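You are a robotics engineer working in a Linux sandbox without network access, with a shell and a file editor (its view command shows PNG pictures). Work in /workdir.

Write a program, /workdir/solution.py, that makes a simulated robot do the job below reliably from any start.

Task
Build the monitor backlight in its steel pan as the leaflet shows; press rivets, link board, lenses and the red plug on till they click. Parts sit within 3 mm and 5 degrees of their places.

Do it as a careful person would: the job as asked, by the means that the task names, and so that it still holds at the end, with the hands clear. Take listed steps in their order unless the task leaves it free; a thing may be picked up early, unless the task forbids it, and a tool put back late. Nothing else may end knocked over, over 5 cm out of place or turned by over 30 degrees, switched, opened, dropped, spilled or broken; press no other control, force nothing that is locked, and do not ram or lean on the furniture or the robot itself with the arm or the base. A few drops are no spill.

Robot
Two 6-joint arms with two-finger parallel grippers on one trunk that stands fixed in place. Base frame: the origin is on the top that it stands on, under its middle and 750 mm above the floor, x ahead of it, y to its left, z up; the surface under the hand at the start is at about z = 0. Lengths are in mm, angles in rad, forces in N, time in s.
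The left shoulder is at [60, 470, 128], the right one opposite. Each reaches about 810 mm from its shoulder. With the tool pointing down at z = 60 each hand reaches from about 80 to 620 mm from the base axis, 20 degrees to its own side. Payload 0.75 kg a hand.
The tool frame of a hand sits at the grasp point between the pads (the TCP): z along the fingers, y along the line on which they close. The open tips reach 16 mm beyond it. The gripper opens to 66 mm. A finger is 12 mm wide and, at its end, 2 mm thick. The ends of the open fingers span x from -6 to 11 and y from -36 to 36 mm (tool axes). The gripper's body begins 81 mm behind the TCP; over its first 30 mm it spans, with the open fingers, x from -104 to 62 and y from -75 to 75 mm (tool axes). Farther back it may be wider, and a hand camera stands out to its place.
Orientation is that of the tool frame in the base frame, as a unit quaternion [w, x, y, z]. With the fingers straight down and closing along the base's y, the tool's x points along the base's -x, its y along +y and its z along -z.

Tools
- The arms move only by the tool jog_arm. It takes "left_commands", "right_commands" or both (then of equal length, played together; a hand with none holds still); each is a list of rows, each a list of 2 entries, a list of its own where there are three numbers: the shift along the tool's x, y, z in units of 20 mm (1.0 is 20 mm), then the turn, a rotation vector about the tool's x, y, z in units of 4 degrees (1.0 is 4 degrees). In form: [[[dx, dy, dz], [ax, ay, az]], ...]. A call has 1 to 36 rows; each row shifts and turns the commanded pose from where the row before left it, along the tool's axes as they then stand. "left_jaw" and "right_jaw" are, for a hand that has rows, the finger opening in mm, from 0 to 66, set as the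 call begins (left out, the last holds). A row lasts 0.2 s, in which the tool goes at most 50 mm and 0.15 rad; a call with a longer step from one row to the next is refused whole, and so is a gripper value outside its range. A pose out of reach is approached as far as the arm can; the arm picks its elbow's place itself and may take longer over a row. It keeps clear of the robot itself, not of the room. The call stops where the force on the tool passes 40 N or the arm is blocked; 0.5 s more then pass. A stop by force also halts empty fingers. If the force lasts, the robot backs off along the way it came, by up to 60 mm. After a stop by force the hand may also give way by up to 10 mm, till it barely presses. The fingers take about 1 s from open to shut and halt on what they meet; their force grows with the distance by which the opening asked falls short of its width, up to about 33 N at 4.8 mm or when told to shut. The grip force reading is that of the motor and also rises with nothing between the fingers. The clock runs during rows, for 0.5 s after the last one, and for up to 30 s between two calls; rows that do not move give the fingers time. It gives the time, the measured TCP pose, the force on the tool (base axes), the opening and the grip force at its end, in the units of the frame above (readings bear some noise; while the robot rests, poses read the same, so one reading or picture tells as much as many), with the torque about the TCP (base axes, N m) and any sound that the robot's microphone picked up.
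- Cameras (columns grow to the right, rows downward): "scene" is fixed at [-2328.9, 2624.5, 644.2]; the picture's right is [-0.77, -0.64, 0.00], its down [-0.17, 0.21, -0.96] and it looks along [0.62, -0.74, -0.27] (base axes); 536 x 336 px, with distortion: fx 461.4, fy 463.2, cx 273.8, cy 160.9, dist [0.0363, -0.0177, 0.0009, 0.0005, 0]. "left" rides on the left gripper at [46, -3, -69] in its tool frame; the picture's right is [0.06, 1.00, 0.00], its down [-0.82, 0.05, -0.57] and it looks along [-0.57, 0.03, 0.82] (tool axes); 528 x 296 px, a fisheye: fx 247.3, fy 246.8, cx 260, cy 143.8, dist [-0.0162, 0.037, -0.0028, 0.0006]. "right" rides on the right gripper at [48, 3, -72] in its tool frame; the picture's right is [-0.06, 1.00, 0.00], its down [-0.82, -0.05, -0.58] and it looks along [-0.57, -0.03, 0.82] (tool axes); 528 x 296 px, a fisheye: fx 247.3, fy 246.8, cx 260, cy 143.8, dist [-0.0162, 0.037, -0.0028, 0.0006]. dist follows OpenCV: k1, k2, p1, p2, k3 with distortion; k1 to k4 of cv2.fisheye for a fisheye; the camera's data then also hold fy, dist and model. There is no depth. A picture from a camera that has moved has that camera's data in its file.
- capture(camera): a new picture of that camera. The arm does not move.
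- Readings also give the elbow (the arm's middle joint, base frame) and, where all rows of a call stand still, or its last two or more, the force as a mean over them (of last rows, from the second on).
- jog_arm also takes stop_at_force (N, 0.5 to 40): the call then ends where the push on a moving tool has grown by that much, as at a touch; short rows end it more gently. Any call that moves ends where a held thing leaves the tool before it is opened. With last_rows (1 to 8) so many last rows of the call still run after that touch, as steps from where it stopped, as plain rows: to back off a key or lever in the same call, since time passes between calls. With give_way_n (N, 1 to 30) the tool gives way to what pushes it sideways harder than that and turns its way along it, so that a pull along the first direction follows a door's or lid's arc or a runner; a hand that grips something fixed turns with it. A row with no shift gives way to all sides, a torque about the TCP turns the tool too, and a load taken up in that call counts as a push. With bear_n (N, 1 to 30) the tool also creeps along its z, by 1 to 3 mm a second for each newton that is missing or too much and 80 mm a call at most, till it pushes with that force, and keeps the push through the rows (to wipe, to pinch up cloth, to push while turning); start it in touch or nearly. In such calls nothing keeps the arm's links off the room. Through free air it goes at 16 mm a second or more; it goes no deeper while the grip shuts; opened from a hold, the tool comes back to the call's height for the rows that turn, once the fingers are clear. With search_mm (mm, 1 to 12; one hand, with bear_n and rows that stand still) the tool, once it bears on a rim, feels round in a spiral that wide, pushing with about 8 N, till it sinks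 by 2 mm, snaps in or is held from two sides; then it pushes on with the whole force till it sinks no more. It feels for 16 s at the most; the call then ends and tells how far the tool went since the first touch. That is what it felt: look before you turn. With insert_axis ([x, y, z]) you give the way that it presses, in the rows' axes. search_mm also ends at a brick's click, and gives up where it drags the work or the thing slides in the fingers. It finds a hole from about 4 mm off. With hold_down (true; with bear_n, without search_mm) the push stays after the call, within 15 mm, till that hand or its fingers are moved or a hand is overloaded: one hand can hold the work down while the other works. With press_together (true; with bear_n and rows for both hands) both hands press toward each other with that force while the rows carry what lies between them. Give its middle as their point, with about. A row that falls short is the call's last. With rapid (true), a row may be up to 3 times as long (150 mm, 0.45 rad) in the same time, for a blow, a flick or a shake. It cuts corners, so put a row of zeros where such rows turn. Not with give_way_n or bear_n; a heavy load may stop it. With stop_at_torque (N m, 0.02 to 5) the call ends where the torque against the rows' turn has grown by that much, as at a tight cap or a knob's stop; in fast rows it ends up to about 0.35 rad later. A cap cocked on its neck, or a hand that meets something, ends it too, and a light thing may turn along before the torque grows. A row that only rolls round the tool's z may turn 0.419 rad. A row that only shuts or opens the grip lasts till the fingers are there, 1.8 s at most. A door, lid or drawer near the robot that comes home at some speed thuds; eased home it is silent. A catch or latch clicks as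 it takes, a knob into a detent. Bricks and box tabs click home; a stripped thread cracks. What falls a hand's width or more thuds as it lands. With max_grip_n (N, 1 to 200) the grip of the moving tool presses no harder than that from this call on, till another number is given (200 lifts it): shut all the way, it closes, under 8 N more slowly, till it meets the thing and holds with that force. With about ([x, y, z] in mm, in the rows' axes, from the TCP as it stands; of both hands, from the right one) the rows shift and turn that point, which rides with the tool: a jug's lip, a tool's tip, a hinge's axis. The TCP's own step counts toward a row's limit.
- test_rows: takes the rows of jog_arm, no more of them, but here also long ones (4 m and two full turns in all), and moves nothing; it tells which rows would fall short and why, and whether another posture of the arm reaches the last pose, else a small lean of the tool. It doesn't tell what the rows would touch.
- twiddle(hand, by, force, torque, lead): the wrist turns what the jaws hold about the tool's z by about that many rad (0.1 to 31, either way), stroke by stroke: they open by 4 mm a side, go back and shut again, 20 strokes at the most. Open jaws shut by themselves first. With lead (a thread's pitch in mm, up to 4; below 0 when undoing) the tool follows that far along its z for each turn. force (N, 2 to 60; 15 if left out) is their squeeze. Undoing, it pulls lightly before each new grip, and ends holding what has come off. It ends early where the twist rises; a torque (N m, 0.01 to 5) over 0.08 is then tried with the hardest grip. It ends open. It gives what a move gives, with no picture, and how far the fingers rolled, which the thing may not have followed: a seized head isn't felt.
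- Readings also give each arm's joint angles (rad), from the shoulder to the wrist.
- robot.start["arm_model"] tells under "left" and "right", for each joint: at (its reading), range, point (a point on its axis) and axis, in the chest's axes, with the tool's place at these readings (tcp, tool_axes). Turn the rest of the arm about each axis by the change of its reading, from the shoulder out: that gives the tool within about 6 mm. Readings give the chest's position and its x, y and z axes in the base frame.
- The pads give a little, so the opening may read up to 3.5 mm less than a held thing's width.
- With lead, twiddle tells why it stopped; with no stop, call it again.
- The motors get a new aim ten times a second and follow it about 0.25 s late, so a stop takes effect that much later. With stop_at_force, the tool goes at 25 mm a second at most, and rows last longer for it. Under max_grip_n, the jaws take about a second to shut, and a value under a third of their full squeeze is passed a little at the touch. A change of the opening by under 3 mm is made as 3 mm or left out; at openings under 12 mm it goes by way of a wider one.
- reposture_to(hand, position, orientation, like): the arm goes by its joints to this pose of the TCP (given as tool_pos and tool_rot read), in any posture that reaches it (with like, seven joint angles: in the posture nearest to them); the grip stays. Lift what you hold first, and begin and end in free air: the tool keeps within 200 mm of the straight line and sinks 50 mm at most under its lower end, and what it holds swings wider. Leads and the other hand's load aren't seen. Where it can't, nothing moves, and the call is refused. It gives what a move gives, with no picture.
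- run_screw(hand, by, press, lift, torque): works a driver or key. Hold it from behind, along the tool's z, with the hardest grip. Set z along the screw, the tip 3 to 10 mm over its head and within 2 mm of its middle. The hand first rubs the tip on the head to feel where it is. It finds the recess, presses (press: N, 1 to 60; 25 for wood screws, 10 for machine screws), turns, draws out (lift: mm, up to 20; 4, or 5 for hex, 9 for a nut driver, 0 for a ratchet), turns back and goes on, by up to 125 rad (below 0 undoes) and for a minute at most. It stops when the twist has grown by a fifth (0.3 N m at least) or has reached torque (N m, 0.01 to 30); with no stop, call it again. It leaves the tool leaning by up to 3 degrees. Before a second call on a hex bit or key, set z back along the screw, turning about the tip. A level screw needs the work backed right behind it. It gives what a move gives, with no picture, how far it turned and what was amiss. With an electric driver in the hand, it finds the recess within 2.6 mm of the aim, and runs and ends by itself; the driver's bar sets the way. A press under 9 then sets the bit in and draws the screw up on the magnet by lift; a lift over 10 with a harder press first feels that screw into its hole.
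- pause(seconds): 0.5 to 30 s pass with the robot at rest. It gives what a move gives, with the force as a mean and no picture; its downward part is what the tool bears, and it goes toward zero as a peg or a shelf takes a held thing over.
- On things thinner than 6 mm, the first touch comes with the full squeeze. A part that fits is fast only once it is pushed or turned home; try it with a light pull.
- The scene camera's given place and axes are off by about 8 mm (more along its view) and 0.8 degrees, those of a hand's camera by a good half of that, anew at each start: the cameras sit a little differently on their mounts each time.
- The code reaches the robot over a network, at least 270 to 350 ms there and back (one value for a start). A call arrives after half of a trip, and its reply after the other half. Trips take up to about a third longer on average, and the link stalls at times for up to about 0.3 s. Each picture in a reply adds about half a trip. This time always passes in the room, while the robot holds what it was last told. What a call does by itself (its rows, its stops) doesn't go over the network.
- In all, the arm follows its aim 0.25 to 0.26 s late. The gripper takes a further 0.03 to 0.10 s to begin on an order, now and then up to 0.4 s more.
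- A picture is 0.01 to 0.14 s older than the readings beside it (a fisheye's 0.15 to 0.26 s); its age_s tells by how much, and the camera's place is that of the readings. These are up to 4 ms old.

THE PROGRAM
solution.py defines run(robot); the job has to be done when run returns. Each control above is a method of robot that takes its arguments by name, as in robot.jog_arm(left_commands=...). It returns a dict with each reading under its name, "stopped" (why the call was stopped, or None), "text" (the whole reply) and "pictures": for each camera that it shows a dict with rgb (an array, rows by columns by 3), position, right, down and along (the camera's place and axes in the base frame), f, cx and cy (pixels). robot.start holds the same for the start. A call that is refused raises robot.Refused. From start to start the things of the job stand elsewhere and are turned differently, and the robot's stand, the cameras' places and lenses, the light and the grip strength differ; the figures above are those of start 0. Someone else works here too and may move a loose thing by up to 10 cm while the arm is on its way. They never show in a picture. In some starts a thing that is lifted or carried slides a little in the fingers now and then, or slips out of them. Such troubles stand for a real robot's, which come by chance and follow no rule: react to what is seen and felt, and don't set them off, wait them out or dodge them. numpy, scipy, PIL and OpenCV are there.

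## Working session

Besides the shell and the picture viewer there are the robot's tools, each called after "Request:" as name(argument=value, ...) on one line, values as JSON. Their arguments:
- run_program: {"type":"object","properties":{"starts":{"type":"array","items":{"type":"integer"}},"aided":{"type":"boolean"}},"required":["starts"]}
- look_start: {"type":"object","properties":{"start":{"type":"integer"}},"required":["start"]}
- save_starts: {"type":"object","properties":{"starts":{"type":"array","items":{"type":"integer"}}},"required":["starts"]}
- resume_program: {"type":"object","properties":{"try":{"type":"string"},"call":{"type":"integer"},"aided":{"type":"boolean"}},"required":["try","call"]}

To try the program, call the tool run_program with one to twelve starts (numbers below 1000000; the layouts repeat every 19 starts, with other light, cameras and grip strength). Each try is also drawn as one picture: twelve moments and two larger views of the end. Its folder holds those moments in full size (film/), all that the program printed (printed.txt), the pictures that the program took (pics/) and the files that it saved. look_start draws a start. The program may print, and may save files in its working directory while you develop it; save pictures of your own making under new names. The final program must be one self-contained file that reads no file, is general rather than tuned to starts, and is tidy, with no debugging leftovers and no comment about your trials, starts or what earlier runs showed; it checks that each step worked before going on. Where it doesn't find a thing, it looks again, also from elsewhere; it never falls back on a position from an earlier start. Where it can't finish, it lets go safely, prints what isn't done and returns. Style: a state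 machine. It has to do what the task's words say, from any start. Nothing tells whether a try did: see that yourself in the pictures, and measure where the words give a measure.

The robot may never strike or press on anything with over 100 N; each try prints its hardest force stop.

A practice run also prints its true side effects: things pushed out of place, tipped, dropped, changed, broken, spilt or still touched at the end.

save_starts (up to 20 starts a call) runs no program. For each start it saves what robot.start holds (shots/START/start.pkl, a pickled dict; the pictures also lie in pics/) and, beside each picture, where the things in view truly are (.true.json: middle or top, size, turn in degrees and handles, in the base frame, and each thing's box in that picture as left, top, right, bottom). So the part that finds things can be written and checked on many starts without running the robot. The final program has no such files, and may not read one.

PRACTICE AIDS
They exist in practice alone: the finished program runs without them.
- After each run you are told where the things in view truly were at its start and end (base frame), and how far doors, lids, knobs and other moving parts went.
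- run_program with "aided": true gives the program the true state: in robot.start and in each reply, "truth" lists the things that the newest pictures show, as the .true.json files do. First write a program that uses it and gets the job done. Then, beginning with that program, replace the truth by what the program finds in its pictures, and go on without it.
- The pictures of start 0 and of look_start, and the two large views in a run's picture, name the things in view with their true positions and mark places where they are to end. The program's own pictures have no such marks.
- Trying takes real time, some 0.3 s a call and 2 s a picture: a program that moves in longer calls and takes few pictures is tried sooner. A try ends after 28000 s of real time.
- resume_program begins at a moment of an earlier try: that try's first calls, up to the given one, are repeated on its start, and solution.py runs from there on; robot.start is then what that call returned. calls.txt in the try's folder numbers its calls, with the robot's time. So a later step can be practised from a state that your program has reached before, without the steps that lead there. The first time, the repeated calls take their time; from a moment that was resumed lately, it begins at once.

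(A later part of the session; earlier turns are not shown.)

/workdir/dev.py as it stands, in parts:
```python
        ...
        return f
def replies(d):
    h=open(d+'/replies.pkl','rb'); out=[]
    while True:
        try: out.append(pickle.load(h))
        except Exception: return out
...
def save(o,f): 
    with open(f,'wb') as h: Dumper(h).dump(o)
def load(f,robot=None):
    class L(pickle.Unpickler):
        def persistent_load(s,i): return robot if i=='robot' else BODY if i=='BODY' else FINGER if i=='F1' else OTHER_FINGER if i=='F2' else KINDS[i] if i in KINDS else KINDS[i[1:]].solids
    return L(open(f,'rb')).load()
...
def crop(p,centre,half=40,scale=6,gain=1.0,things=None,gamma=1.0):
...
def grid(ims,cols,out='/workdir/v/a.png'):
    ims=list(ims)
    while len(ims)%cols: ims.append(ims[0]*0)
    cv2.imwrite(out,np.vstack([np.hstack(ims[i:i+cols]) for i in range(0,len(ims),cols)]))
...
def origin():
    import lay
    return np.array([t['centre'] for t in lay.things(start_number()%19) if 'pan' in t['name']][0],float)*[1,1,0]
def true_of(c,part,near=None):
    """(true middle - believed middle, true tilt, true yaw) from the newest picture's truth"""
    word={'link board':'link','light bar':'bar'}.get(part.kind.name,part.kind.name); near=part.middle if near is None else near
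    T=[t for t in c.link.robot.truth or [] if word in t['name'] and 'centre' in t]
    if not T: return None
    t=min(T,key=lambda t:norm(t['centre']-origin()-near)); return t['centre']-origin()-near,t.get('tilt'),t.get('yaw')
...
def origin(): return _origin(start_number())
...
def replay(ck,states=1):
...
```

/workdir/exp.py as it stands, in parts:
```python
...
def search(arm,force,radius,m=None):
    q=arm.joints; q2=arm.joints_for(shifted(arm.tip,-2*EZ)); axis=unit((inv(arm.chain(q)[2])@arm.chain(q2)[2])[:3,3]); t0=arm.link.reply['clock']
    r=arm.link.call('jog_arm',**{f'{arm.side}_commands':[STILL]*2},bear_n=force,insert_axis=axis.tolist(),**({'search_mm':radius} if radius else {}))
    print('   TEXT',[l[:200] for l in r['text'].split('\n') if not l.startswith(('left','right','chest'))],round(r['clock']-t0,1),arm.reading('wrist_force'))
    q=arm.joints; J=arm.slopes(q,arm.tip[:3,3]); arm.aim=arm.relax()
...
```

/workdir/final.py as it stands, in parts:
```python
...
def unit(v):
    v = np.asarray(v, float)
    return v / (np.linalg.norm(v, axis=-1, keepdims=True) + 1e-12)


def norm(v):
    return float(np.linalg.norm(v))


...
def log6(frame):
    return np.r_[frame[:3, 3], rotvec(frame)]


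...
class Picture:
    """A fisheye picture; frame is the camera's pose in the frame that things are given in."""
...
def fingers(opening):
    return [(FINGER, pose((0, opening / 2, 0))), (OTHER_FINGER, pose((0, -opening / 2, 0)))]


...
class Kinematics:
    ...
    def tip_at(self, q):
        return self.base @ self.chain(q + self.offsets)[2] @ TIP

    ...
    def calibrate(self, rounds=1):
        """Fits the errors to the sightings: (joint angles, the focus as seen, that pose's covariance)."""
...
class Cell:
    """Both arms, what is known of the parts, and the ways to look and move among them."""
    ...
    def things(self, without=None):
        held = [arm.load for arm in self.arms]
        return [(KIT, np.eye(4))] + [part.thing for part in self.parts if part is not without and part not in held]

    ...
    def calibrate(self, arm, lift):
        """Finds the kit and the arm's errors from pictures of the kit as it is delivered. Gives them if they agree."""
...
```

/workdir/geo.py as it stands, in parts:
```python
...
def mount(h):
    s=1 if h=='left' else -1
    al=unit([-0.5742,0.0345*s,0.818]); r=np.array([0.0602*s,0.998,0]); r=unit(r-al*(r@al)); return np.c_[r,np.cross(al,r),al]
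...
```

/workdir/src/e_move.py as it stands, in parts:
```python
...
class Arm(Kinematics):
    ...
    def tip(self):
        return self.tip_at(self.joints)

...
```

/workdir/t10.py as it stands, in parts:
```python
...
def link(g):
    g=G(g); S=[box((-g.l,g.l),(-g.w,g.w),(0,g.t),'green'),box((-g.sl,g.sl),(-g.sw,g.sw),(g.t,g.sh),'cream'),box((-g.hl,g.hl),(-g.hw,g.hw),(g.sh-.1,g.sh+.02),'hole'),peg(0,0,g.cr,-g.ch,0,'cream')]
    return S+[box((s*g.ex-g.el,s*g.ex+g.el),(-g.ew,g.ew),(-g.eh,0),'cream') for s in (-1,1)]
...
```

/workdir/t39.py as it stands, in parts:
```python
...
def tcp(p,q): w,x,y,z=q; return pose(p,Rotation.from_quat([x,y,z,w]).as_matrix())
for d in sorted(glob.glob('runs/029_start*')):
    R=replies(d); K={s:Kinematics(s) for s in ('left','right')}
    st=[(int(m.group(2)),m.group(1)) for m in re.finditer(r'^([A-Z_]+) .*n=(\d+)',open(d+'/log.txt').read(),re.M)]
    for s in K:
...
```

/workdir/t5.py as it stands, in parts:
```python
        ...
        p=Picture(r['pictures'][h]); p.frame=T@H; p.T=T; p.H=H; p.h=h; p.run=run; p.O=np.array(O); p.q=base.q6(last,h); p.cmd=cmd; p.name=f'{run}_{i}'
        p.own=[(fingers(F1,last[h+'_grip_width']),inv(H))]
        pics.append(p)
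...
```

View /workdir/v/a.png

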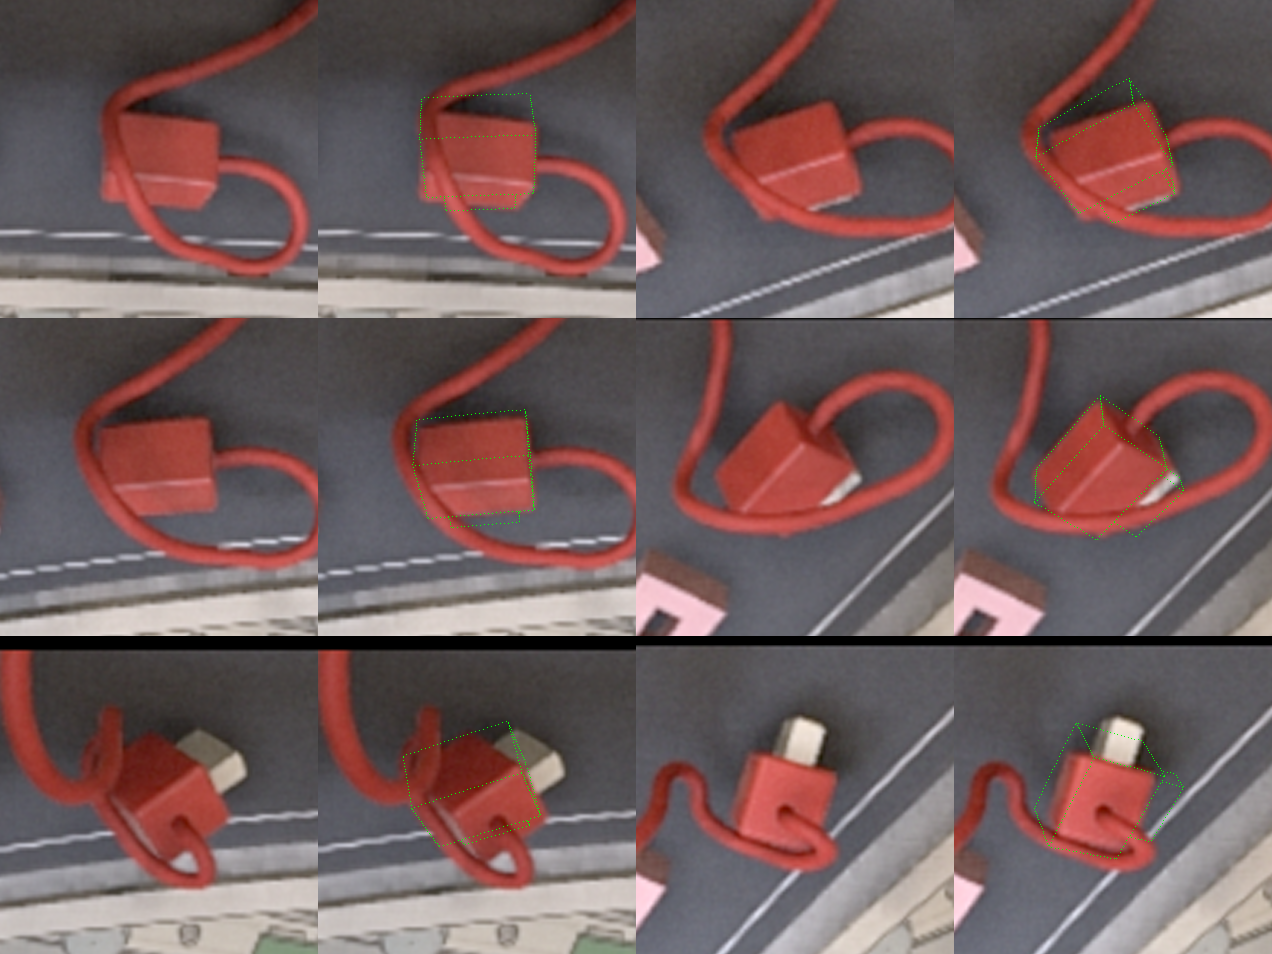

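```bash
cd /workdir; cat > t40.py <<'E'
from dev import *
from scipy.optimize import least_squares
D=pickle.load(open('/tmp/all.pkl','rb'))
D=[e for e in D if e['name']=='jog_arm' and e['age']<=2 and len(e['aims'])>1 and (e['z']>45 or e['state']=='ALIGN')]
print(len(D))
def play(e,j,f,c):
    q=e['q0'][j]*1e3
    for a in e['aims'][1:,j]*1e3: q=min(max(q,a-c-f),a-c+f)
    return q
for j in (1,2,4):
    print('joint',j+1); out=[]
    for run in sorted({e['run'] for e in D}):
      for side in ('left','right'):
        E=[e for e in D if e['run']==run and e['side']==side]
        if len(E)<60: continue
        res=lambda p:np.array([play(e,j,p[0],p[1]*e['G'][j]/STIFFNESS[j]*1e3+p[2])-e['q1'][j]*1e3 for e in E])
        p=least_squares(res,[8,8,0],loss='soft_l1',f_scale=2).x; r=res(p)
        G=np.array([e['G'][j]/STIFFNESS[j]*1e3 for e in E])
        out.append(f"{run}{side[0]} f{p[0]:.1f} g{p[1]:.1f} b{p[2]:.1f} c{p[1]*G.mean()+p[2]:.0f} ~{1.48*np.median(abs(r)):.1f}")
    print(' ',' | '.join(out))
E
python3 t40.py
```

```text
675
joint 2
  
joint 3
  
joint 5
  
```

```bash
cd /workdir; sed -i 's/len(E)<60/len(E)<22/; s/e\[.age.\]<=2/e["age"]<=3/' t40.py; sed -i "s/ and (e\['z'\]>45 or e\['state'\]=='ALIGN')/ and (e['z']>36 or e['state']=='ALIGN' or e['q1'][1]<e['q0'][1]-.01) and not (e['state'] in('FIT','PRESS') and e['q1'][1]>e['q0'][1]-.01)/" t40.py; python3 t40.py
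```

```text
1244
joint 2
  57l f12.3 g12.4 b4.3 c-19 ~3.5 | 57r f11.9 g10.3 b-0.6 c-20 ~3.6 | 60l f10.1 g7.4 b-3.7 c-15 ~2.6 | 60r f9.7 g12.8 b4.3 c-13 ~3.3 | 62l f11.6 g11.9 b2.6 c-18 ~3.9 | 62r f12.2 g4.3 b-11.5 c-19 ~2.9 | 65l f10.5 g6.4 b-6.0 c-17 ~2.9 | 65r f9.0 g5.5 b-5.8 c-15 ~2.2 | 66r f12.0 g6.4 b-8.1 c-20 ~3.1 | 68l f11.1 g10.0 b0.3 c-18 ~4.3 | 68r f12.0 g6.7 b-6.4 c-18 ~3.2 | 71l f11.5 g12.5 b4.1 c-19 ~2.8 | 71r f12.0 g12.2 b2.2 c-20 ~2.8 | 72l f14.9 g7.2 b-7.5 c-22 ~2.8 | 72r f12.8 g10.0 b-2.7 c-20 ~2.5 | 73l f12.4 g16.4 b11.4 c-18 ~2.4 | 73r f13.7 g9.7 b-3.1 c-21 ~2.7 | 74l f10.8 g12.1 b5.4 c-15 ~3.1 | 74r f12.3 g10.3 b-2.1 c-23 ~2.5 | 75l f11.1 g8.8 b-1.8 c-17 ~2.4 | 75r f9.8 g4.9 b-7.4 c-16 ~2.4
joint 3
  57l f7.4 g5.0 b-5.4 c-12 ~5.4 | 57r f7.6 g6.1 b-2.0 c-9 ~5.5 | 60l f9.0 g16.5 b8.0 c-11 ~4.8 | 60r f9.0 g2.0 b-6.5 c-9 ~3.6 | 62l f9.2 g10.4 b2.7 c-10 ~4.4 | 62r f8.8 g4.3 b-4.6 c-10 ~3.1 | 65l f7.3 g-0.2 b-10.5 c-10 ~3.4 | 65r f5.3 g5.6 b-4.2 c-11 ~2.7 | 66r f7.8 g9.7 b3.5 c-8 ~4.7 | 68l f8.6 g9.4 b0.8 c-11 ~6.4 | 68r f9.7 g4.4 b-5.0 c-10 ~4.4 | 71l f8.1 g8.9 b0.9 c-11 ~6.1 | 71r f7.1 g9.5 b1.3 c-9 ~4.4 | 72l f7.8 g11.5 b2.2 c-13 ~5.3 | 72r f9.0 g15.3 b6.9 c-9 ~4.1 | 73l f7.3 g-6.6 b-18.3 c-10 ~3.7 | 73r f9.1 g9.9 b0.3 c-11 ~3.0 | 74l f9.8 g16.2 b9.5 c-12 ~4.9 | 74r f5.6 g15.5 b10.8 c-9 ~6.0 | 75l f8.9 g-1.1 b-12.0 c-11 ~3.6 | 75r f8.2 g2.5 b-7.8 c-11 ~4.4
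joint 5
  57l f-24.3 g4.0 b-23.3 c-23 ~4.6 | 57r f1.8 g2.5 b0.1 c0 ~4.1 | 60l f2.5 g4.0 b-0.3 c1 ~3.5 | 60r f3.6 g2.0 b-0.3 c1 ~2.9 | 62l f-50.2 g7.2 b-50.9 c-51 ~5.5 | 62r f1.1 g3.1 b-0.2 c0 ~4.5 | 65l f2.2 g4.3 b0.6 c2 ~4.8 | 65r f-10.7 g2.8 b-11.0 c-10 ~3.2 | 66r f-62.9 g2.6 b-64.3 c-64 ~4.6 | 68l f-98.3 g5.7 b-98.7 c-98 ~4.9 | 68r f-10.4 g5.9 b-12.2 c-12 ~3.9 | 71l f3.1 g1.9 b1.1 c1 ~4.5 | 71r f-11.1 g4.3 b-12.4 c-11 ~4.6 | 72l f-2.1 g0.5 b-2.1 c-2 ~5.2 | 72r f-2.1 g2.7 b-3.0 c-2 ~4.5 | 73l f-10.0 g8.7 b-10.8 c-10 ~4.0 | 73r f-17.2 g1.8 b-18.0 c-17 ~4.6 | 74l f2.9 g-1.4 b0.4 c1 ~4.5 | 74r f0.5 g1.6 b-1.2 c-1 ~4.3 | 75l f-3.0 g6.0 b-2.9 c-2 ~3.7 | 75r f2.1 g5.1 b0.4 c1 ~3.3
```

```bash
cd /workdir; cat src/f_cell.py | sed -n 1,60p; cat > t41.py <<'E'
from dev import *
import contextlib
ims=[]
for ck in sys.argv[2:]:
    s,n=ck.split(':'); f=f'runs/{sys.argv[1]}_start{s}/ck{n}_ALIGN.pkl'
    with contextlib.redirect_stdout(io.StringIO()): job=replay(f)
    a=job.arm; hand=[(so,a.tip@pl) for so,pl in fingers(a.opening)]
    for p in job.seen:
        k=norm(p.frame[:3,3]-job.part.middle)/105; p.hiding=[]
        ims.append(crop(p,job.part.middle,53/k,3*k,gamma=.6)[:316,:316])
        ims.append(crop(p,job.part.middle,53/k,3*k,gamma=.6,things=[job.part.thing,job.seat.on.part.thing]+hand)[:316,:316])
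grid(ims,4)
E
python3 t41.py 029 75:674 73:120
```

```text
from e_move import *
# ---------------------------------------------------------------- finding the kit


def plan_view(things, half, step):
    """Seen from above: 1 where these things are light, -1 where they are dark."""
    xs, ys = (np.arange(-n, n + 1, step) for n in half)
    eye = np.array([0, 0, 3000.0])
    points = np.stack(np.broadcast_arrays(xs[:, None], ys, 10.0), -1)
    paint = cast(eye, unit(points.reshape(-1, 3) - eye), things)[2].reshape(points.shape[:2])
    return np.where(PAINT_YUV[paint, 0] > 100, 1.0, -1.0).astype(np.float32)


def guess_kit(pictures, things, step=5.0):
    """Lays the pictures on the table and finds the kit's pattern there. Gives the base's pose in the kit."""
    xs, ys = np.arange(-100, 900, step), np.arange(-750, 750, step)
    points = np.stack(np.broadcast_arrays(xs[:, None], ys, 10.0), -1)
    total, count = np.zeros(points.shape[:2], np.float32), np.zeros(points.shape[:2], np.float32)
    for picture in pictures:
        eye, pixels = picture.frame[:3, 3], picture.project(points)
        rays = unit(points - eye)
        free = cast(eye, rays.reshape(-1, 3), picture.riders())[0].reshape(count.shape) == 0
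        seen = picture.inside(pixels) & free & (rays[..., 2] < -0.55)
        light = picture.sample(pixels)[..., 0]
        if seen.any():
            total += seen * np.tanh(4 * np.log((light + 1) / (0.55 * np.percentile(light[seen], 92))))
            count += seen
    total /= np.maximum(count, 1)
    pattern = np.pad(plan_view(things, (180, 350), step), ((35, 35), (8, 8)))
    middle, best = (np.array(pattern.shape[::-1]) - 1) / 2, (-np.inf, None)
    for turn in np.arange(-40, 41, 4.0):
        turned = cv2.warpAffine(pattern, cv2.getRotationMatrix2D(tuple(middle), turn, 1), pattern.shape[::-1])
        _, score, _, (column, row) = cv2.minMaxLoc(cv2.matchTemplate(total, turned, cv2.TM_CCORR))
        if score > best[0]:
            best = score, pose((xs[row] + middle[1] * step, ys[column] + middle[0] * step, 0), about(2, turn * DEG))
    return inv(best[1])


def fit_camera(picture, things, sigma, stages, most=600):
    """Corrects the picture's pose so that the things fall where they are seen."""
    fit = Fit([picture], things, [], picture.frame @ FOCUS, sigma, stages, spacing=4, most=most)
    picture.frame = inv(fit.motion) @ picture.frame
    return fit


def search_camera(picture, things, guesses, sigma):
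    """Like fit_camera, from several rough guesses."""
    tried = []
    for guess in guesses:
        picture.frame = guess
        tried.append((fit_camera(picture, things, sigma, ((6, 5), (3, 5), (2, 4), (1, 3), (1, 2))), picture.frame))
    fit, picture.frame = max(tried, key=lambda entry: entry[0].support)
    return fit


def fit_mount(arm, pictures):
    """Finds the camera's place on the hand, and its blur, from the open fingers' outlines."""
    lightest = copy.copy(pictures[0])
    lightest.rgb, lightest.own = np.max([p.rgb for p in pictures], 0), []
    lightest.tint(1)
```

View /workdir/v/a.png

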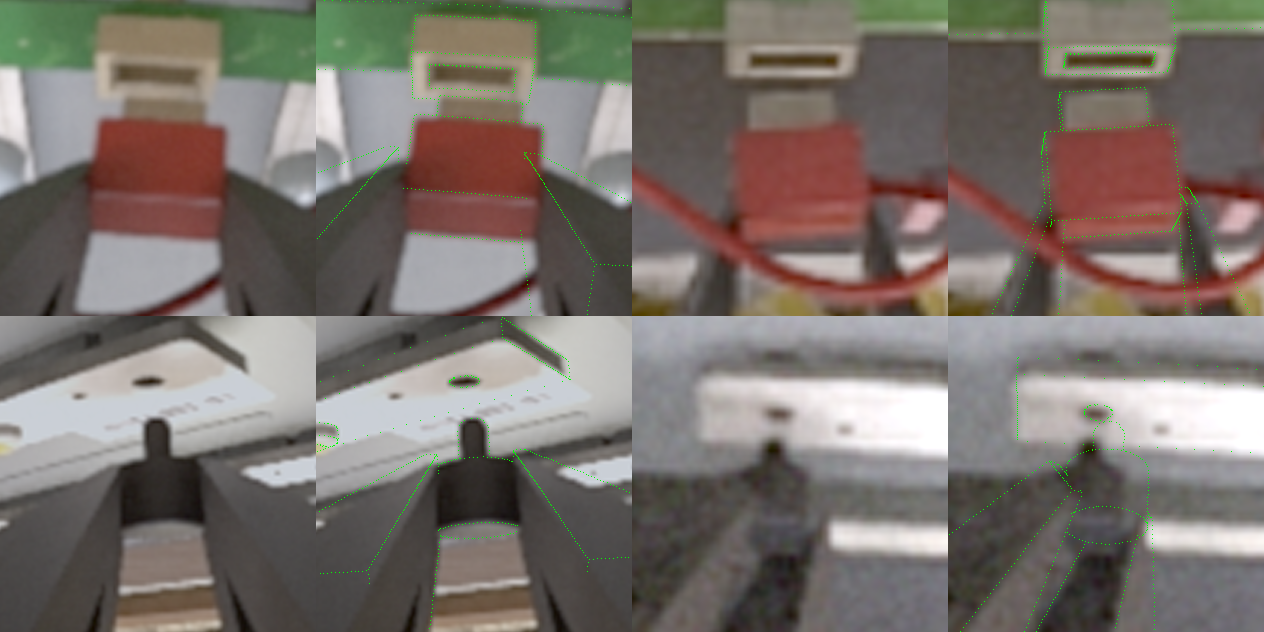

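```bash
cd /workdir; sed -n 60,104p src/f_cell.py; cat > t42.py <<'E'
from dev import *
import contextlib,re
for d in sorted(glob.glob('runs/029_start*')):
    L=open(d+'/log.txt').read(); k=0
    for m in re.finditer(r'^ALIGN (rivet|plug) n=(\d+).*\n\s+watch \d',L,re.M):
        k+=1
        if k>3: break
        with contextlib.redirect_stdout(io.StringIO()): job=replay(f'{d}/ck{m.group(2)}_ALIGN.pkl')
        a=job.arm; own,p=job.seen; p.hiding=[]
        moved=a.tip[:3,3]-a.tip_at(own.joints)[:3,3]
        hand=[(so,a.tip@pl) for so,pl in fingers(a.opening)]
        f=Fit([p],hand,job.cell.things()+[job.part.thing],a.tip,(2,1,2,.003,.003,.003),((2,4),(1,4),(1,2)),2.0)
        r=a.tip[:3,:3].T@unit(a.tip[:3,3]-p.frame[:3,3])
        print(d[-2:],m.group(2),m.group(1),a.side[0],'moved',moved.round(1),'fingers',f.twist[:3].round(1),f.spread[:3].round(1),round(f.support,2),f.count,'ray',r.round(1),'mount',a.camera[:3,3].round(1))
E
python3 t42.py
```

```text
    lightest.tint(1)
    guesses = [arm.mount @ pose(d) for d in np.r_[[(0, 0, 0)], 7 * np.eye(3), -7 * np.eye(3), [12 * EZ, -12 * EZ]]]
    fit = search_camera(lightest, fingers(arm.opening), guesses, (7, 7, 9, 0.004, 0.004, 0.004))
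    fit = fit_camera(lightest, fingers(arm.opening), (3, 3, 3, 0.01, 0.01, 0.01), ((1, 2), (1, 2)))
    if fit.support > 0.4:
        arm.camera = arm.mount = lightest.frame
        arm.mount_weight = np.linalg.inv(2 * fit.cover + np.diag([0.1, 0.1, 0.3, 0.002, 0.002, 0.002]) ** 2)
    return fit.support


def fit_blur(pictures, things):
    blurs, misfits = np.array([0.6, 0.75, 0.9, 1.1, 1.3, 1.55, 1.8]), []
    for blur in blurs:
        for picture in pictures:
            picture.blur = blur
        misfits.append(np.mean(np.log(np.hstack([Profiles(p, things, [], 1, 6, 200).misfit.min(1) for p in pictures]))))
    return float(blurs[np.argmin(misfits)])


def place_picture(arm, picture):
    """Gives a picture the pose that the arm's readings say, and the fingers that are in its way."""
    picture.frame = arm.tip_at(picture.joints) @ arm.camera
    picture.own = [(solids, inv(arm.camera) @ place) for solids, place in fingers(picture.opening)]


def fit_arm(arm, pictures, things):
    """Calibrates an arm from its first pictures. Gives how many of them agree."""
    arm.base, arm.offsets, arm.sightings = np.eye(4), np.zeros(6), []
    for picture in pictures:
        place_picture(arm, picture)
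    arm.base = guess_kit(pictures, things)
    for rough in (True, True, False):
        arm.sightings = []
        for picture in pictures:
            place_picture(arm, picture)
            picture.balance(things)
            turns = np.r_[[(0, 0, 0)], 3 * DEG * np.eye(3)[:2], -3 * DEG * np.eye(3)[:2]] if rough else [(0, 0, 0)]
            fit = search_camera(picture, things, [picture.frame @ pose(rotation=rot(t)) for t in turns],
                                (15, 15, 15, 0.06, 0.06, 0.06) if rough else (3, 3, 3, 0.01, 0.01, 0.01))
            if fit.support > 0.4:
                arm.sightings.append((picture.joints, picture.frame @ FOCUS, 2 * fit.cover))
        if not arm.sightings:
            return 0
        misses = arm.calibrate(8)
    return int(np.sum(misses < 40))
57 194 rivet r moved [-1.5  0.1 -2.3] fingers [ 3.3  0.5 -2.9] [0.8 0.2 0.2] 0.67 210 ray [-1.  -0.3  0.1] mount [ 47.6   2.9 -85.3]
57 250 rivet r moved [-1.5 -0.2 -2.1] fingers [ 2.   0.3 -2.4] [0.7 0.2 0.1] 0.69 210 ray [-1.  -0.2  0.1] mount [ 47.5   2.9 -85.3]
57 842 plug r moved [-0.8  0.7 -0.1] fingers [0.8 0.1 0.2] [0.6 0.1 0.2] 0.76 258 ray [-1.   0.2 -0.3] mount [ 47.6   2.8 -84.7]
62 146 rivet r moved [-1.8  0.  -1.4] fingers [ 0.5  0.5 -0.9] [0.6 0.6 0.2] 0.69 200 ray [ 0.7  0.7 -0.1] mount [ 42.7   6.5 -82.5]
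62 209 rivet r moved [-0.9 -0.7 -2.1] fingers [-0.1 -0.3 -0.8] [0.6 0.7 0.8] 0.65 54 ray [-0.5 -0.6  0.7] mount [ 42.9   6.5 -82.6]
62 541 plug r moved [-1.8 -0.3 -1.2] fingers [-0.9 -0.8 -0.1] [0.6 0.5 0.2] 0.74 220 ray [ 0.8 -0.6 -0.2] mount [ 42.9   6.5 -82.4]
64 130 rivet l moved [-1.3 -0.1 -2.3] fingers [-0.9  0.8  0.2] [0.4 0.5 0.1] 0.7 198 ray [0.6 0.8 0. ] mount [ 47.3   0.7 -83.5]
68 186 rivet r moved [-1.7 -0.5 -2.3] fingers [ 0.3  0.6 -0.6] [0.6 0.6 0.1] 0.71 199 ray [ 0.7  0.7 -0.1] mount [ 47.6   0.3 -83.8]
68 264 rivet r moved [-1.2 -0.3 -1.4] fingers [ 0.2  0.7 -0.2] [0.6 0.6 0.2] 0.76 202 ray [ 0.7  0.7 -0.1] mount [ 47.6   0.3 -83.8]
68 296 rivet r moved [-1.7  0.2 -2.4] fingers [ 0.6  0.5 -1. ] [0.6 0.5 0.2] 0.79 202 ray [ 0.8  0.6 -0.2] mount [ 47.6   0.3 -83.8]
71 168 rivet r moved [-1.2 -0.  -1.7] fingers [ 0.4  0.4 -0.5] [0.7 0.7 0.1] 0.74 203 ray [ 0.7  0.7 -0.1] mount [ 44.8   5.7 -92.8]
71 465 rivet r moved [-1.3 -0.4 -2. ] fingers [ 0.2 -0.1 -0.6] [0.5 0.6 0.1] 0.66 196 ray [-0.7 -0.7  0.1] mount [ 44.7   5.7 -92.7]
71 494 rivet r moved [-0.9 -0.6 -1.7] fingers [ 0.4  0.  -0.2] [0.5 0.6 0.2] 0.71 198 ray [-0.7 -0.7  0.1] mount [ 44.7   5.7 -92.7]
72 442 rivet l moved [-0.3  1.3 -0.3] fingers [0.4 0.2 0.2] [0.5 0.6 0.1] 0.72 195 ray [-0.6 -0.8  0.1] mount [ 44.8  -4.  -90. ]
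73 120 rivet r moved [-1.   0.4 -1.8] fingers [ 0.6 -0.4 -1.6] [0.7 0.4 0.2] 0.74 214 ray [ 0.8 -0.5 -0.2] mount [ 46.    0.6 -87.7]
73 150 rivet r moved [-1.4  0.2 -1.4] fingers [-0.6  0.  -1.5] [0.6 0.5 0.2] 0.74 207 ray [ 0.8  0.6 -0.2] mount [ 45.9   0.6 -87.6]
73 179 rivet r moved [-2.1  0.7 -1.2] fingers [-0.7  0.7 -0.6] [0.9 0.1 0.2] 0.73 277 ray [ 1.  -0.  -0.2] mount [ 46.    0.6 -87.6]
74 222 rivet r moved [-1.7  0.  -2.3] fingers [-0.4  0.3 -1.9] [0.8 0.1 0.2] 0.72 180 ray [-1.  -0.1  0.2] mount [ 45.1   3.3 -86.5]
74 255 rivet r moved [-1.1 -0.  -1.9] fingers [ 2.6 -0.1 -1.6] [0.8 0.2 0.2] 0.79 200 ray [-1.   0.2  0.1] mount [ 45.1   3.3 -86.4]
74 288 rivet r moved [-1.  -0.1 -2.9] fingers [ 1.4 -0.  -1.3] [0.8 0.2 0.2] 0.71 207 ray [-1.   0.2  0.1] mount [ 45.1   3.3 -86.4]
75 163 rivet r moved [-1.2 -0.1 -2. ] fingers [0.8 0.6 0.3] [1.4 0.2 0.3] 0.57 222 ray [ 1.  -0.1 -0.3] mount [ 48.    4.6 -87.4]
75 192 rivet r moved [-0.7  0.3 -0.8] fingers [ 1.  -0.  -0.5] [1.  0.3 0.3] 0.67 223 ray [ 0.9 -0.3 -0.3] mount [ 48.    4.6 -87.3]
75 248 rivet r moved [-0.8 -0.1 -1.3] fingers [ 0.5  0.1 -0.9] [1.2 0.1 0.2] 0.61 251 ray [-1.   0.1 -0.2] mount [ 48.    4.5 -87.3]
```

```bash
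cd /workdir; cat > t43.py <<'E'
from dev import *
import contextlib,re
for d in sorted(glob.glob('runs/029_start*')):
    L=open(d+'/log.txt').read()
    n=re.search(r'^ALIGN rivet n=(\d+)',L,re.M)
    if not n: continue
    job,st=load(f'{d}/ck{n.group(1)}_ALIGN.pkl'); R=replies(d)
    out=d[-2:]
    for a in job.cell.arms:
        P=[Picture({**r['pictures'][a.side],'rgb':cv2.imdecode(r['pictures'][a.side]['rgb'],1)}) for k,name,kw,r in R[:30] if name=='capture' and kw['camera']==a.side][:5]
        op=[r[a.side+'_grip_width'] for k,name,kw,r in R[:30] if a.side+'_grip_width' in r]
        d0=R[[i for i,e in enumerate(R) if e[1]=='capture' and e[2]['camera']==a.side][0]]
        out+=f" | {a.side[0]} cam-mount {(a.camera-a.mount)[:3,3].round(1)} mount {a.mount[:3,3].round(1)} sd {np.sqrt(np.diag(np.linalg.inv(a.mount_weight)))[2]:.2f} open {np.mean(op[3:]):.1f} f {P[0].focal[0]:.0f} bl {a.blur}"
    print(out)
    print('     grips',re.findall(r'grip ([\d.]+) 18.4',L)[:3],re.findall(r'grip ([\d.]+) 11.6',L)[:4])
E
python3 t43.py
```

```text
57 | l cam-mount [0.1 0.3 0. ] mount [ 36.4  -5.2 -79.2] sd 0.32 open 65.9 f 247 bl 0.75 | r cam-mount [ 0.1 -0.1  0.1] mount [ 47.4   3.1 -85.3] sd 0.32 open 65.9 f 247 bl 0.6
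     grips ['16.9', '16.9'] ['10.4', '13.0', '10.4', '10.4']
60 | l cam-mount [-0.   0.4 -0. ] mount [ 44.5  -4.3 -85.7] sd 0.32 open 65.9 f 247 bl 0.75 | r cam-mount [ 0.1 -0.1 -0.2] mount [ 43.2   0.9 -88.4] sd 0.32 open 65.9 f 247 bl 0.9
     grips ['16.6', '16.6'] ['10.4']
62 | l cam-mount [-0.   0.4  0.1] mount [ 39.5  -0.6 -87.1] sd 0.32 open 65.9 f 247 bl 0.6 | r cam-mount [0.  0.2 0.1] mount [ 42.6   6.4 -82.6] sd 0.32 open 65.9 f 247 bl 0.9
     grips ['16.8', '16.8'] ['10.5', '10.5', '10.5']
64 | l cam-mount [ 0.3  0.4 -0.1] mount [ 47.    0.3 -83.4] sd 0.33 open 65.9 f 247 bl 0.9 | r cam-mount [ 0.3  0.2 -0.4] mount [ 47.1   3.7 -89.3] sd 0.32 open 65.9 f 247 bl 0.75
     grips ['16.9', '16.9'] ['10.4']
65 | l cam-mount [-0.1  0.4  0.1] mount [ 40.3  -2.5 -91.7] sd 0.32 open 66.1 f 247 bl 0.75 | r cam-mount [ 0.1 -0.1 -0. ] mount [ 42.8   1.5 -82.7] sd 0.32 open 66.1 f 247 bl 1.1
     grips ['16.8', '16.8'] ['10.6', '10.4']
66 | l cam-mount [-0.   0.3  0.2] mount [ 36.9  -3.  -78.2] sd 0.33 open 65.9 f 247 bl 0.6 | r cam-mount [ 0.3  0.2 -0.3] mount [ 49.    3.5 -91. ] sd 0.33 open 65.9 f 247 bl 1.1
     grips ['16.6', '16.6'] ['10.2', '10.2', '10.2']
68 | l cam-mount [0.1 0.5 0. ] mount [ 44.4  -6.9 -88.1] sd 0.32 open 66.0 f 247 bl 0.75 | r cam-mount [ 0.2 -0.2 -0.2] mount [ 47.4   0.5 -83.7] sd 0.32 open 66.0 f 247 bl 1.1
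     grips ['16.9', '16.9'] ['10.4', '10.7', '10.4', '10.4']
71 | l cam-mount [ 0.2  0.4 -0.1] mount [ 43.8   0.2 -85.3] sd 0.32 open 66.0 f 247 bl 0.9 | r cam-mount [0.1 0.2 0.1] mount [ 44.6   5.5 -92.8] sd 0.33 open 66.0 f 247 bl 1.1
     grips ['16.8', '16.8'] ['10.7', '10.3', '10.5', '10.3']
72 | l cam-mount [0.2 0.  0.1] mount [ 44.5  -4.1 -90.1] sd 0.33 open 65.9 f 247 bl 0.75 | r cam-mount [-0.   0.2 -0.1] mount [ 39.3   6.4 -77.2] sd 0.32 open 65.9 f 247 bl 0.75
     grips ['16.8', '16.8'] ['10.5', '10.5', '10.3', '10.3']
73 | l cam-mount [ 1.4 -0.4 -2.2] mount [ 45.6  -6.4 -93.7] sd 0.34 open 65.9 f 247 bl 0.75 | r cam-mount [ 0.2  0.1 -0.2] mount [ 45.8   0.5 -87.4] sd 0.32 open 65.9 f 247 bl 0.9
     grips ['16.9', '16.9'] ['10.4', '10.4', '10.6', '10.4']
74 | l cam-mount [ 0.3  0.4 -0. ] mount [ 45.7  -5.4 -87. ] sd 0.32 open 65.9 f 247 bl 1.1 | r cam-mount [ 0.2  0.2 -0. ] mount [ 44.9   3.1 -86.6] sd 0.32 open 65.9 f 247 bl 0.75
     grips ['16.6', '16.6'] ['10.7', '25.2', '10.4', '10.7']
75 | l cam-mount [ 0.3  0.4 -0. ] mount [ 49.5  -0.5 -96.9] sd 0.33 open 66.0 f 247 bl 1.1 | r cam-mount [0.  0.2 0.4] mount [ 47.9   4.4 -87.8] sd 0.32 open 66.0 f 247 bl 0.75
     grips ['16.8', '16.8'] ['10.7', '10.5', '10.3', '10.7']
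```

```bash
cd /workdir; cat > t44.py <<'E'
from dev import *
import re
for d in sorted(glob.glob('runs/029_start*')):
    f=max(glob.glob(d+'/ck*'),key=lambda f:int(re.search(r'ck(\d+)',f).group(1)))
    job,st=load(f); out=d[-2:]
    for a in job.cell.arms:
        m0=a.calibrate(); a.mount_weight=np.diag(1/np.array([6,6,6,.01,.01,.01])**2); m1=a.calibrate(4)
        out+=f" | {a.side[0]} n={len(a.sightings)} {log6(inv(a.mount@FOCUS)@a.camera@FOCUS)[:3].round(1)} sd {np.sqrt(np.diag(a.cover))[12:15].round(1)} miss {np.median(m0):.1f}>{np.median(m1):.1f}"
    print(out)
E
python3 t44.py
```

```text
57 | l n=110 [ 0.  -0.1  0. ] sd [0.2 0.1 0.1] miss 6.6>6.5 | r n=168 [ 0.1 -0.3  0.4] sd [0.1 0.  0. ] miss 5.4>5.4
60 | l n=64 [ 0.2 -0.  -0.1] sd [0.1 0.1 0.1] miss 3.8>3.8 | r n=95 [ 0.2  0.  -0.4] sd [0.1 0.1 0.1] miss 3.6>3.6
62 | l n=33 [ 0.3 -0.   0.1] sd [0.2 0.1 0.2] miss 5.0>4.5 | r n=74 [ 0.2 -0.1 -0. ] sd [0.1 0.1 0.1] miss 6.4>6.2
64 | l n=22 [ 0.  -0.1 -0.4] sd [0.1 0.1 0.2] miss 3.8>3.6 | r n=63 [ 0.1  0.  -0.4] sd [0.1 0.1 0.1] miss 2.6>2.6
65 | l n=45 [ 0.  -0.4  0.5] sd [0.2 0.1 0.1] miss 4.7>4.5 | r n=61 [ 0.1 -0.2 -0. ] sd [0.1 0.1 0.1] miss 6.0>6.0
66 | l n=32 [ 0.1 -0.6  0.7] sd [0.2 0.1 0.1] miss 4.9>5.2 | r n=69 [ 0.   0.  -0.3] sd [0.1 0.1 0.1] miss 6.5>6.4
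68 | l n=43 [ 0.  -0.3  0.4] sd [0.1 0.1 0.1] miss 5.3>5.3 | r n=93 [ 0.1 -0.1 -0.1] sd [0.1 0.1 0.1] miss 5.5>5.5
71 | l n=42 [ 0.1 -0.2  0. ] sd [0.1 0.1 0.1] miss 4.3>4.6 | r n=39 [ 0.3 -0.1  0.1] sd [0.1 0.1 0.1] miss 8.0>7.9
72 | l n=42 [-0.  -0.2  0.2] sd [0.1 0.1 0.1] miss 4.9>4.6 | r n=75 [ 0.2 -0.4  0.5] sd [0.1 0.1 0.1] miss 6.7>6.8
73 | l n=33 [-1.6  1.2 -4.7] sd [0.1 0.1 0.1] miss 8.5>4.1 | r n=93 [ 0.1 -0.2  0. ] sd [0.1 0.1 0.1] miss 5.4>5.3
74 | l n=34 [ 0.2 -0.3  0.1] sd [0.1 0.1 0.2] miss 4.6>4.2 | r n=112 [ 0.1 -0.2  0.2] sd [0.1 0.1 0.1] miss 3.2>3.1
75 | l n=61 [ 0.2 -0.2 -0.1] sd [0.1 0.1 0.1] miss 5.2>5.1 | r n=68 [ 0.1 -0.4  0.4] sd [0.1 0.1 0.1] miss 6.0>5.7
```

```bash
cd /workdir
cat > t45.py <<'E'
import re,glob,numpy as np,collections,pickle
C=collections.defaultdict(list); ALL=[]
for f in sorted(glob.glob('runs/02[89]_start*/log.txt')):
    L=open(f).read()
    for m in re.finditer(r'^INSPECT (\w+).*? n=(\d+) .*\n((?:    .*\n)*)',L,re.M):
        b=re.search(r'belief \[(.*?)\] tilt (\d+) truth \[(.*?)\] (\w+)',m.group(3))
        if not b: continue
        e=np.linalg.norm([float(v) for v in b.group(3).split()]); t,tt=int(b.group(2)),(0 if b.group(4)=='None' else int(b.group(4)))
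        lost=L[m.end():].startswith('SURVEY')
        bad=e>2.2 or abs(t-tt)>12
        ALL.append((f[:-8],int(m.group(2)),m.group(1),bad,lost))
        C[m.group(1)].append(f"{f[7:8]}.{f.split('start')[1][:-8]}:{m.group(2)}({'lost,' if lost else ''}{e:.0f},{t}/{tt})" if bad or lost else '')
for k,v in C.items(): print(k,len(v),sum(map(bool,v)),*[x for x in v if x])
pickle.dump(ALL,open('/tmp/insp.pkl','wb'))
E
python3 t45.py
```

```text
light 62 0
rivet 180 73 8.39:141(lost,17,5/0) 8.39:169(44,75/0) 8.39:173(6,177/0) 8.39:177(7,179/0) 8.39:200(4,92/91) 8.42:110(55,48/91) 8.42:116(57,92/91) 8.42:135(60,48/91) 8.42:139(86,136/91) 8.42:143(96,164/91) 9.57:166(3,5/26) 9.57:181(1,15/31) 9.57:231(2,10/34) 9.60:161(lost,7,89/91) 9.60:187(lost,113,56/0) 9.60:231(lost,86,86/91) 9.60:315(lost,7,83/91) 9.60:359(46,79/0) 9.60:365(44,88/0) 9.60:369(45,86/0) 9.60:373(45,85/0) 9.60:377(46,83/0) 9.60:381(44,88/0) 9.60:385(45,87/0) 9.60:389(45,85/0) 9.60:393(46,84/0) 9.60:397(44,88/0) 9.60:401(45,87/0) 9.60:405(46,86/0) 9.60:409(lost,46,86/0) 9.62:172(lost,105,92/91) 9.68:127(3,97/91) 9.68:205(7,83/91) 9.72:211(4,165/37) 9.72:236(6,89/91) 9.72:280(6,3/180) 9.72:296(7,2/180) 9.72:316(6,2/180) 9.72:352(7,2/180) 9.72:381(6,2/180) 9.72:427(1,86/105) 9.72:462(3,175/117) 9.72:466(3,48/117) 9.72:599(6,56/132) 9.72:603(7,48/132) 9.73:199(1,8/34) 9.73:436(6,174/91) 9.73:451(5,173/91) 9.73:688(lost,13,0/98) 9.74:132(6,85/91) 9.74:189(7,1/180) 9.74:209(6,1/180) 9.74:242(6,2/180) 9.74:275(6,3/180) 9.74:321(6,2/180) 9.74:357(6,3/180) 9.74:393(7,2/180) 9.74:410(6,3/180) 9.74:426(6,2/180) 9.74:455(6,1/180) 9.74:487(6,2/180) 9.74:516(6,2/180) 9.74:558(6,2/180) 9.74:574(6,1/180) 9.74:638(6,2/180) 9.74:671(6,2/180) 9.74:700(6,2/180) 9.74:742(6,2/180) 9.74:758(6,2/180) 9.74:778(6,3/180) 9.74:836(6,2/180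) 9.74:856(6,1/180) 9.74:876(6,3/180)
link 8 0
lens 74 16 9.57:546(lost,65,104/36) 9.57:568(4,97/0) 9.57:619(1,77/36) 9.57:623(2,81/38) 9.57:627(1,18/36) 9.57:707(1,15/32) 9.62:426(2,79/42) 9.62:470(1,91/42) 9.65:240(lost,66,4/0) 9.65:347(5,88/14) 9.65:489(3,162/31) 9.65:498(1,10/31) 9.66:444(1,161/14) 9.68:479(4,3/15) 9.68:684(5,6/0) 9.75:428(1,17/35)
plug 48 25 9.57:789(4,93/65) 9.57:809(2,86/65) 9.57:818(1,83/65) 9.57:827(1,87/65) 9.57:861(3,81/57) 9.57:881(3,92/57) 9.57:899(3,88/51) 9.57:919(4,88/31) 9.57:928(2,84/44) 9.57:950(6,83/42) 9.57:954(4,91/54) 9.57:969(4,92/65) 9.57:978(lost,13,92/22) 9.57:1002(3,84/54) 9.57:1006(lost,37,84/60) 9.57:1090(6,73/60) 9.57:1105(4,73/63) 9.57:1116(lost,5,73/61) 9.57:1158(8,83/61) 9.57:1167(8,87/56) 9.57:1171(5,76/56) 9.57:1180(lost,15,76/9) 9.57:1264(5,89/9) 9.75:588(4,93/68) 9.75:597(lost,4,93/68)
```

```bash
cd /workdir; cat > t46.py <<'E'
# cache the INSPECT cases: pictures, things, last pose, truth
from dev import *
import contextlib,re
ALL=pickle.load(open('/tmp/insp.pkl','rb')); os.makedirs('/tmp/cases',exist_ok=True)
_find=Cell.find_again
class Got(Exception): pass
def find(c,part,pictures): raise Got((c,part,pictures))
Cell.find_again=find; L0=Cell.look
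for d,n,kind,bad,lost in ALL:
    if kind=='light' or not os.path.exists(f'{d}/ck{n}_INSPECT.pkl'): continue
    out=f"/tmp/cases/{kind}_{d.split('start')[1]}_{n}_{int(bad or lost)}.pkl"
    if os.path.exists(out): continue
    try:
        with contextlib.redirect_stdout(io.StringIO()): replay(f'{d}/ck{n}_INSPECT.pkl')
    except Got as g:
        c,part,pictures=g.args[0]; word={'link board':'link'}.get(part.kind.name,part.kind.name)
        T=[{**t,'centre':t['centre']-origin()} for t in c.link.robot.truth if word in t['name'] and 'centre' in t]
        for a in c.arms: a.sightings=[]
        save((c,part,pictures,T),out)
    except Exception as e: print(d,n,repr(e)[:80])
    Cell.look=L0
E
sed -i 's/^def replies(d):/@__import__("functools").lru_cache(1)\ndef replies(d):/; s/r\[.pictures.\]={c:{\*\*p,.rgb.:cv2.imdecode(p\[.rgb.\],1)} for c,p in r\[.pictures.\].items()}; return r/return {**r,"pictures":{c:{**p,"rgb":cv2.imdecode(p["rgb"],1)} for c,p in r["pictures"].items()}}/' dev.py; time python3 t46.py; ls /tmp/cases | wc -l; du -sh /tmp/cases; df -h /tmp /workdir | tail -2
```

```text
310
1.2G	/tmp/cases
/dev/vda        252G  7.7G   74G  10% /
/dev/vda        252G  7.7G   74G  10% /
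real	2m14.581s
user	2m8.468s
sys	0m2.876s
```

```bash
cd /workdir; cat >> dev.py <<'E'
def case(kind,s,n): return load(glob.glob(f'/tmp/cases/{kind}_{s}_{n}_*.pkl')[0])
E
cat > t47.py <<'E'
from dev import *
ims=[]
for a in sys.argv[1:]:
    c,part,P,T=case(*a.split(':')); t=min(T,key=lambda t:norm(t['centre']-part.middle)); print(a,t['centre'],t.get('tilt'),t.get('yaw'))
    for p in P[:2]:
        k=norm(p.frame[:3,3]-t['centre'])/105
        ims.append(crop(p,t['centre'],40/k,2.6*k,gamma=.6)[:206,:206])
grid(ims,6)
E
python3 t47.py lens:57:619 lens:57:707 lens:62:426 lens:62:470 lens:65:347 lens:65:489 lens:66:444 lens:75:428 lens:57:568 rivet:74:132 rivet:74:189 rivet:68:205 rivet:72:236 rivet:73:436 rivet:60:365
```

```text
lens:57:619 [ 103. -326.    9.] 36 112.0
lens:57:707 [ 103. -327.    9.] 32 111.0
lens:62:426 [ 166. -232.    9.] 42 -84.0
lens:62:470 [ 166. -232.    9.] 42 -84.0
lens:65:347 [-32. -11.  25.] 14 71.0
lens:65:489 [ 125. -327.    9.] 31 163.0
lens:66:444 [-32. -63.  25.] 14 -135.0
lens:75:428 [ 106. -326.    9.] 35 149.0
lens:57:568 [ 208. -390.    5.] 0 -4.0
rivet:74:132 [ -40. -302.   13.] 91 -25.0
rivet:74:189 [ 35. -89.  26.] 180 141.0
rivet:68:205 [ -57. -278.   13.] 91 -58.0
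rivet:72:236 [ -54. -167.   13.] 91 61.0
rivet:73:436 [  59. -211.   13.] 91 -115.0
rivet:60:365 [ 34. -88.  19.] 0 124.0
```

View /workdir/v/a.png

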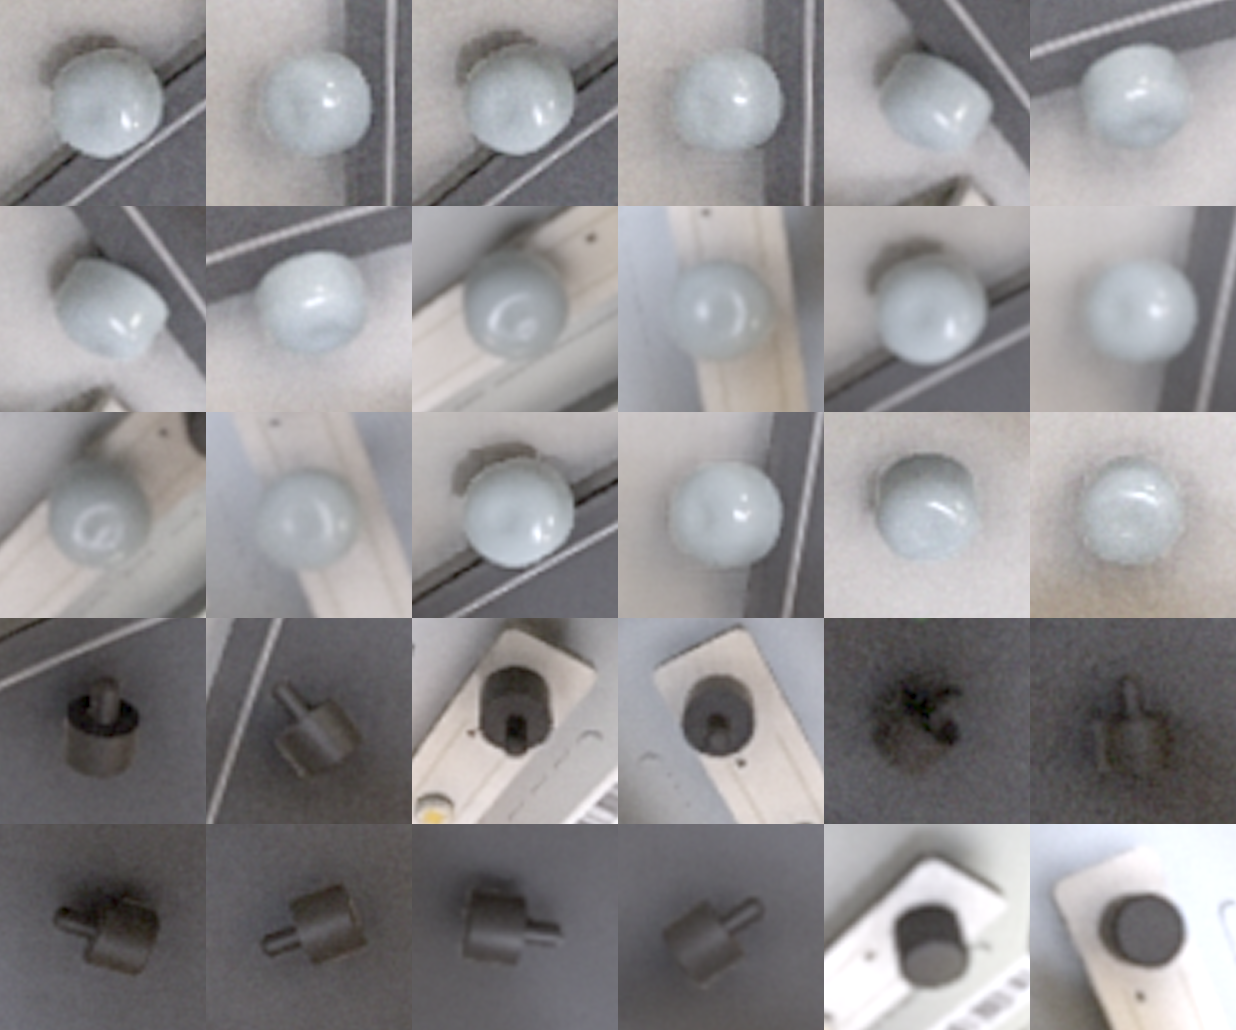

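```bash
cd /workdir; cat ed.py; grep -n "cast(" src/*.py | grep -v "\[0\]" ; git status 2>/dev/null | head -3; mkdir -p bak; cp -r src bak/src_029
```

```text
def sub(f,a,b,n=1):
    f='/workdir/src/'+[x for x in __import__('os').listdir('/workdir/src') if x.startswith(f+'_')][0] if len(f)==1 else f
    s=open(f).read(); assert s.count(a)>=1,(f,a); assert n==0 or s.count(a)==1,('many',f,a); open(f,'w').write(s.replace(a,b))
def between(f,a,b,new):
    f='/workdir/src/'+[x for x in __import__('os').listdir('/workdir/src') if x.startswith(f+'_')][0] if len(f)==1 else f
    s=open(f).read(); i=s.index(a); j=s.index(b,i) if b else len(s); open(f,'w').write(s[:i]+new+s[j:])
src/b_vision.py:122:        near, _, paint, up = cast(self.frame[:3, 3], self.rays(pixels), things + self.riders())
src/b_vision.py:139:def cast(eye, rays, things):
src/b_vision.py:222:                               cast(picture.frame[:3, 3], picture.rays(lines).reshape(-1, 3), things))
src/f_cell.py:10:    paint = cast(eye, unit(points.reshape(-1, 3) - eye), things)[2].reshape(points.shape[:2])
src/i_find.py:49:        _, _, paint[seen], up[seen] = cast(picture.frame[:3, 3], unit(to[seen]), things + picture.riders())
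src/i_find.py:138:        _, label, paint, _ = cast(eye, unit(inner - eye), [(kind.solids, place)] + others + picture.riders())
```

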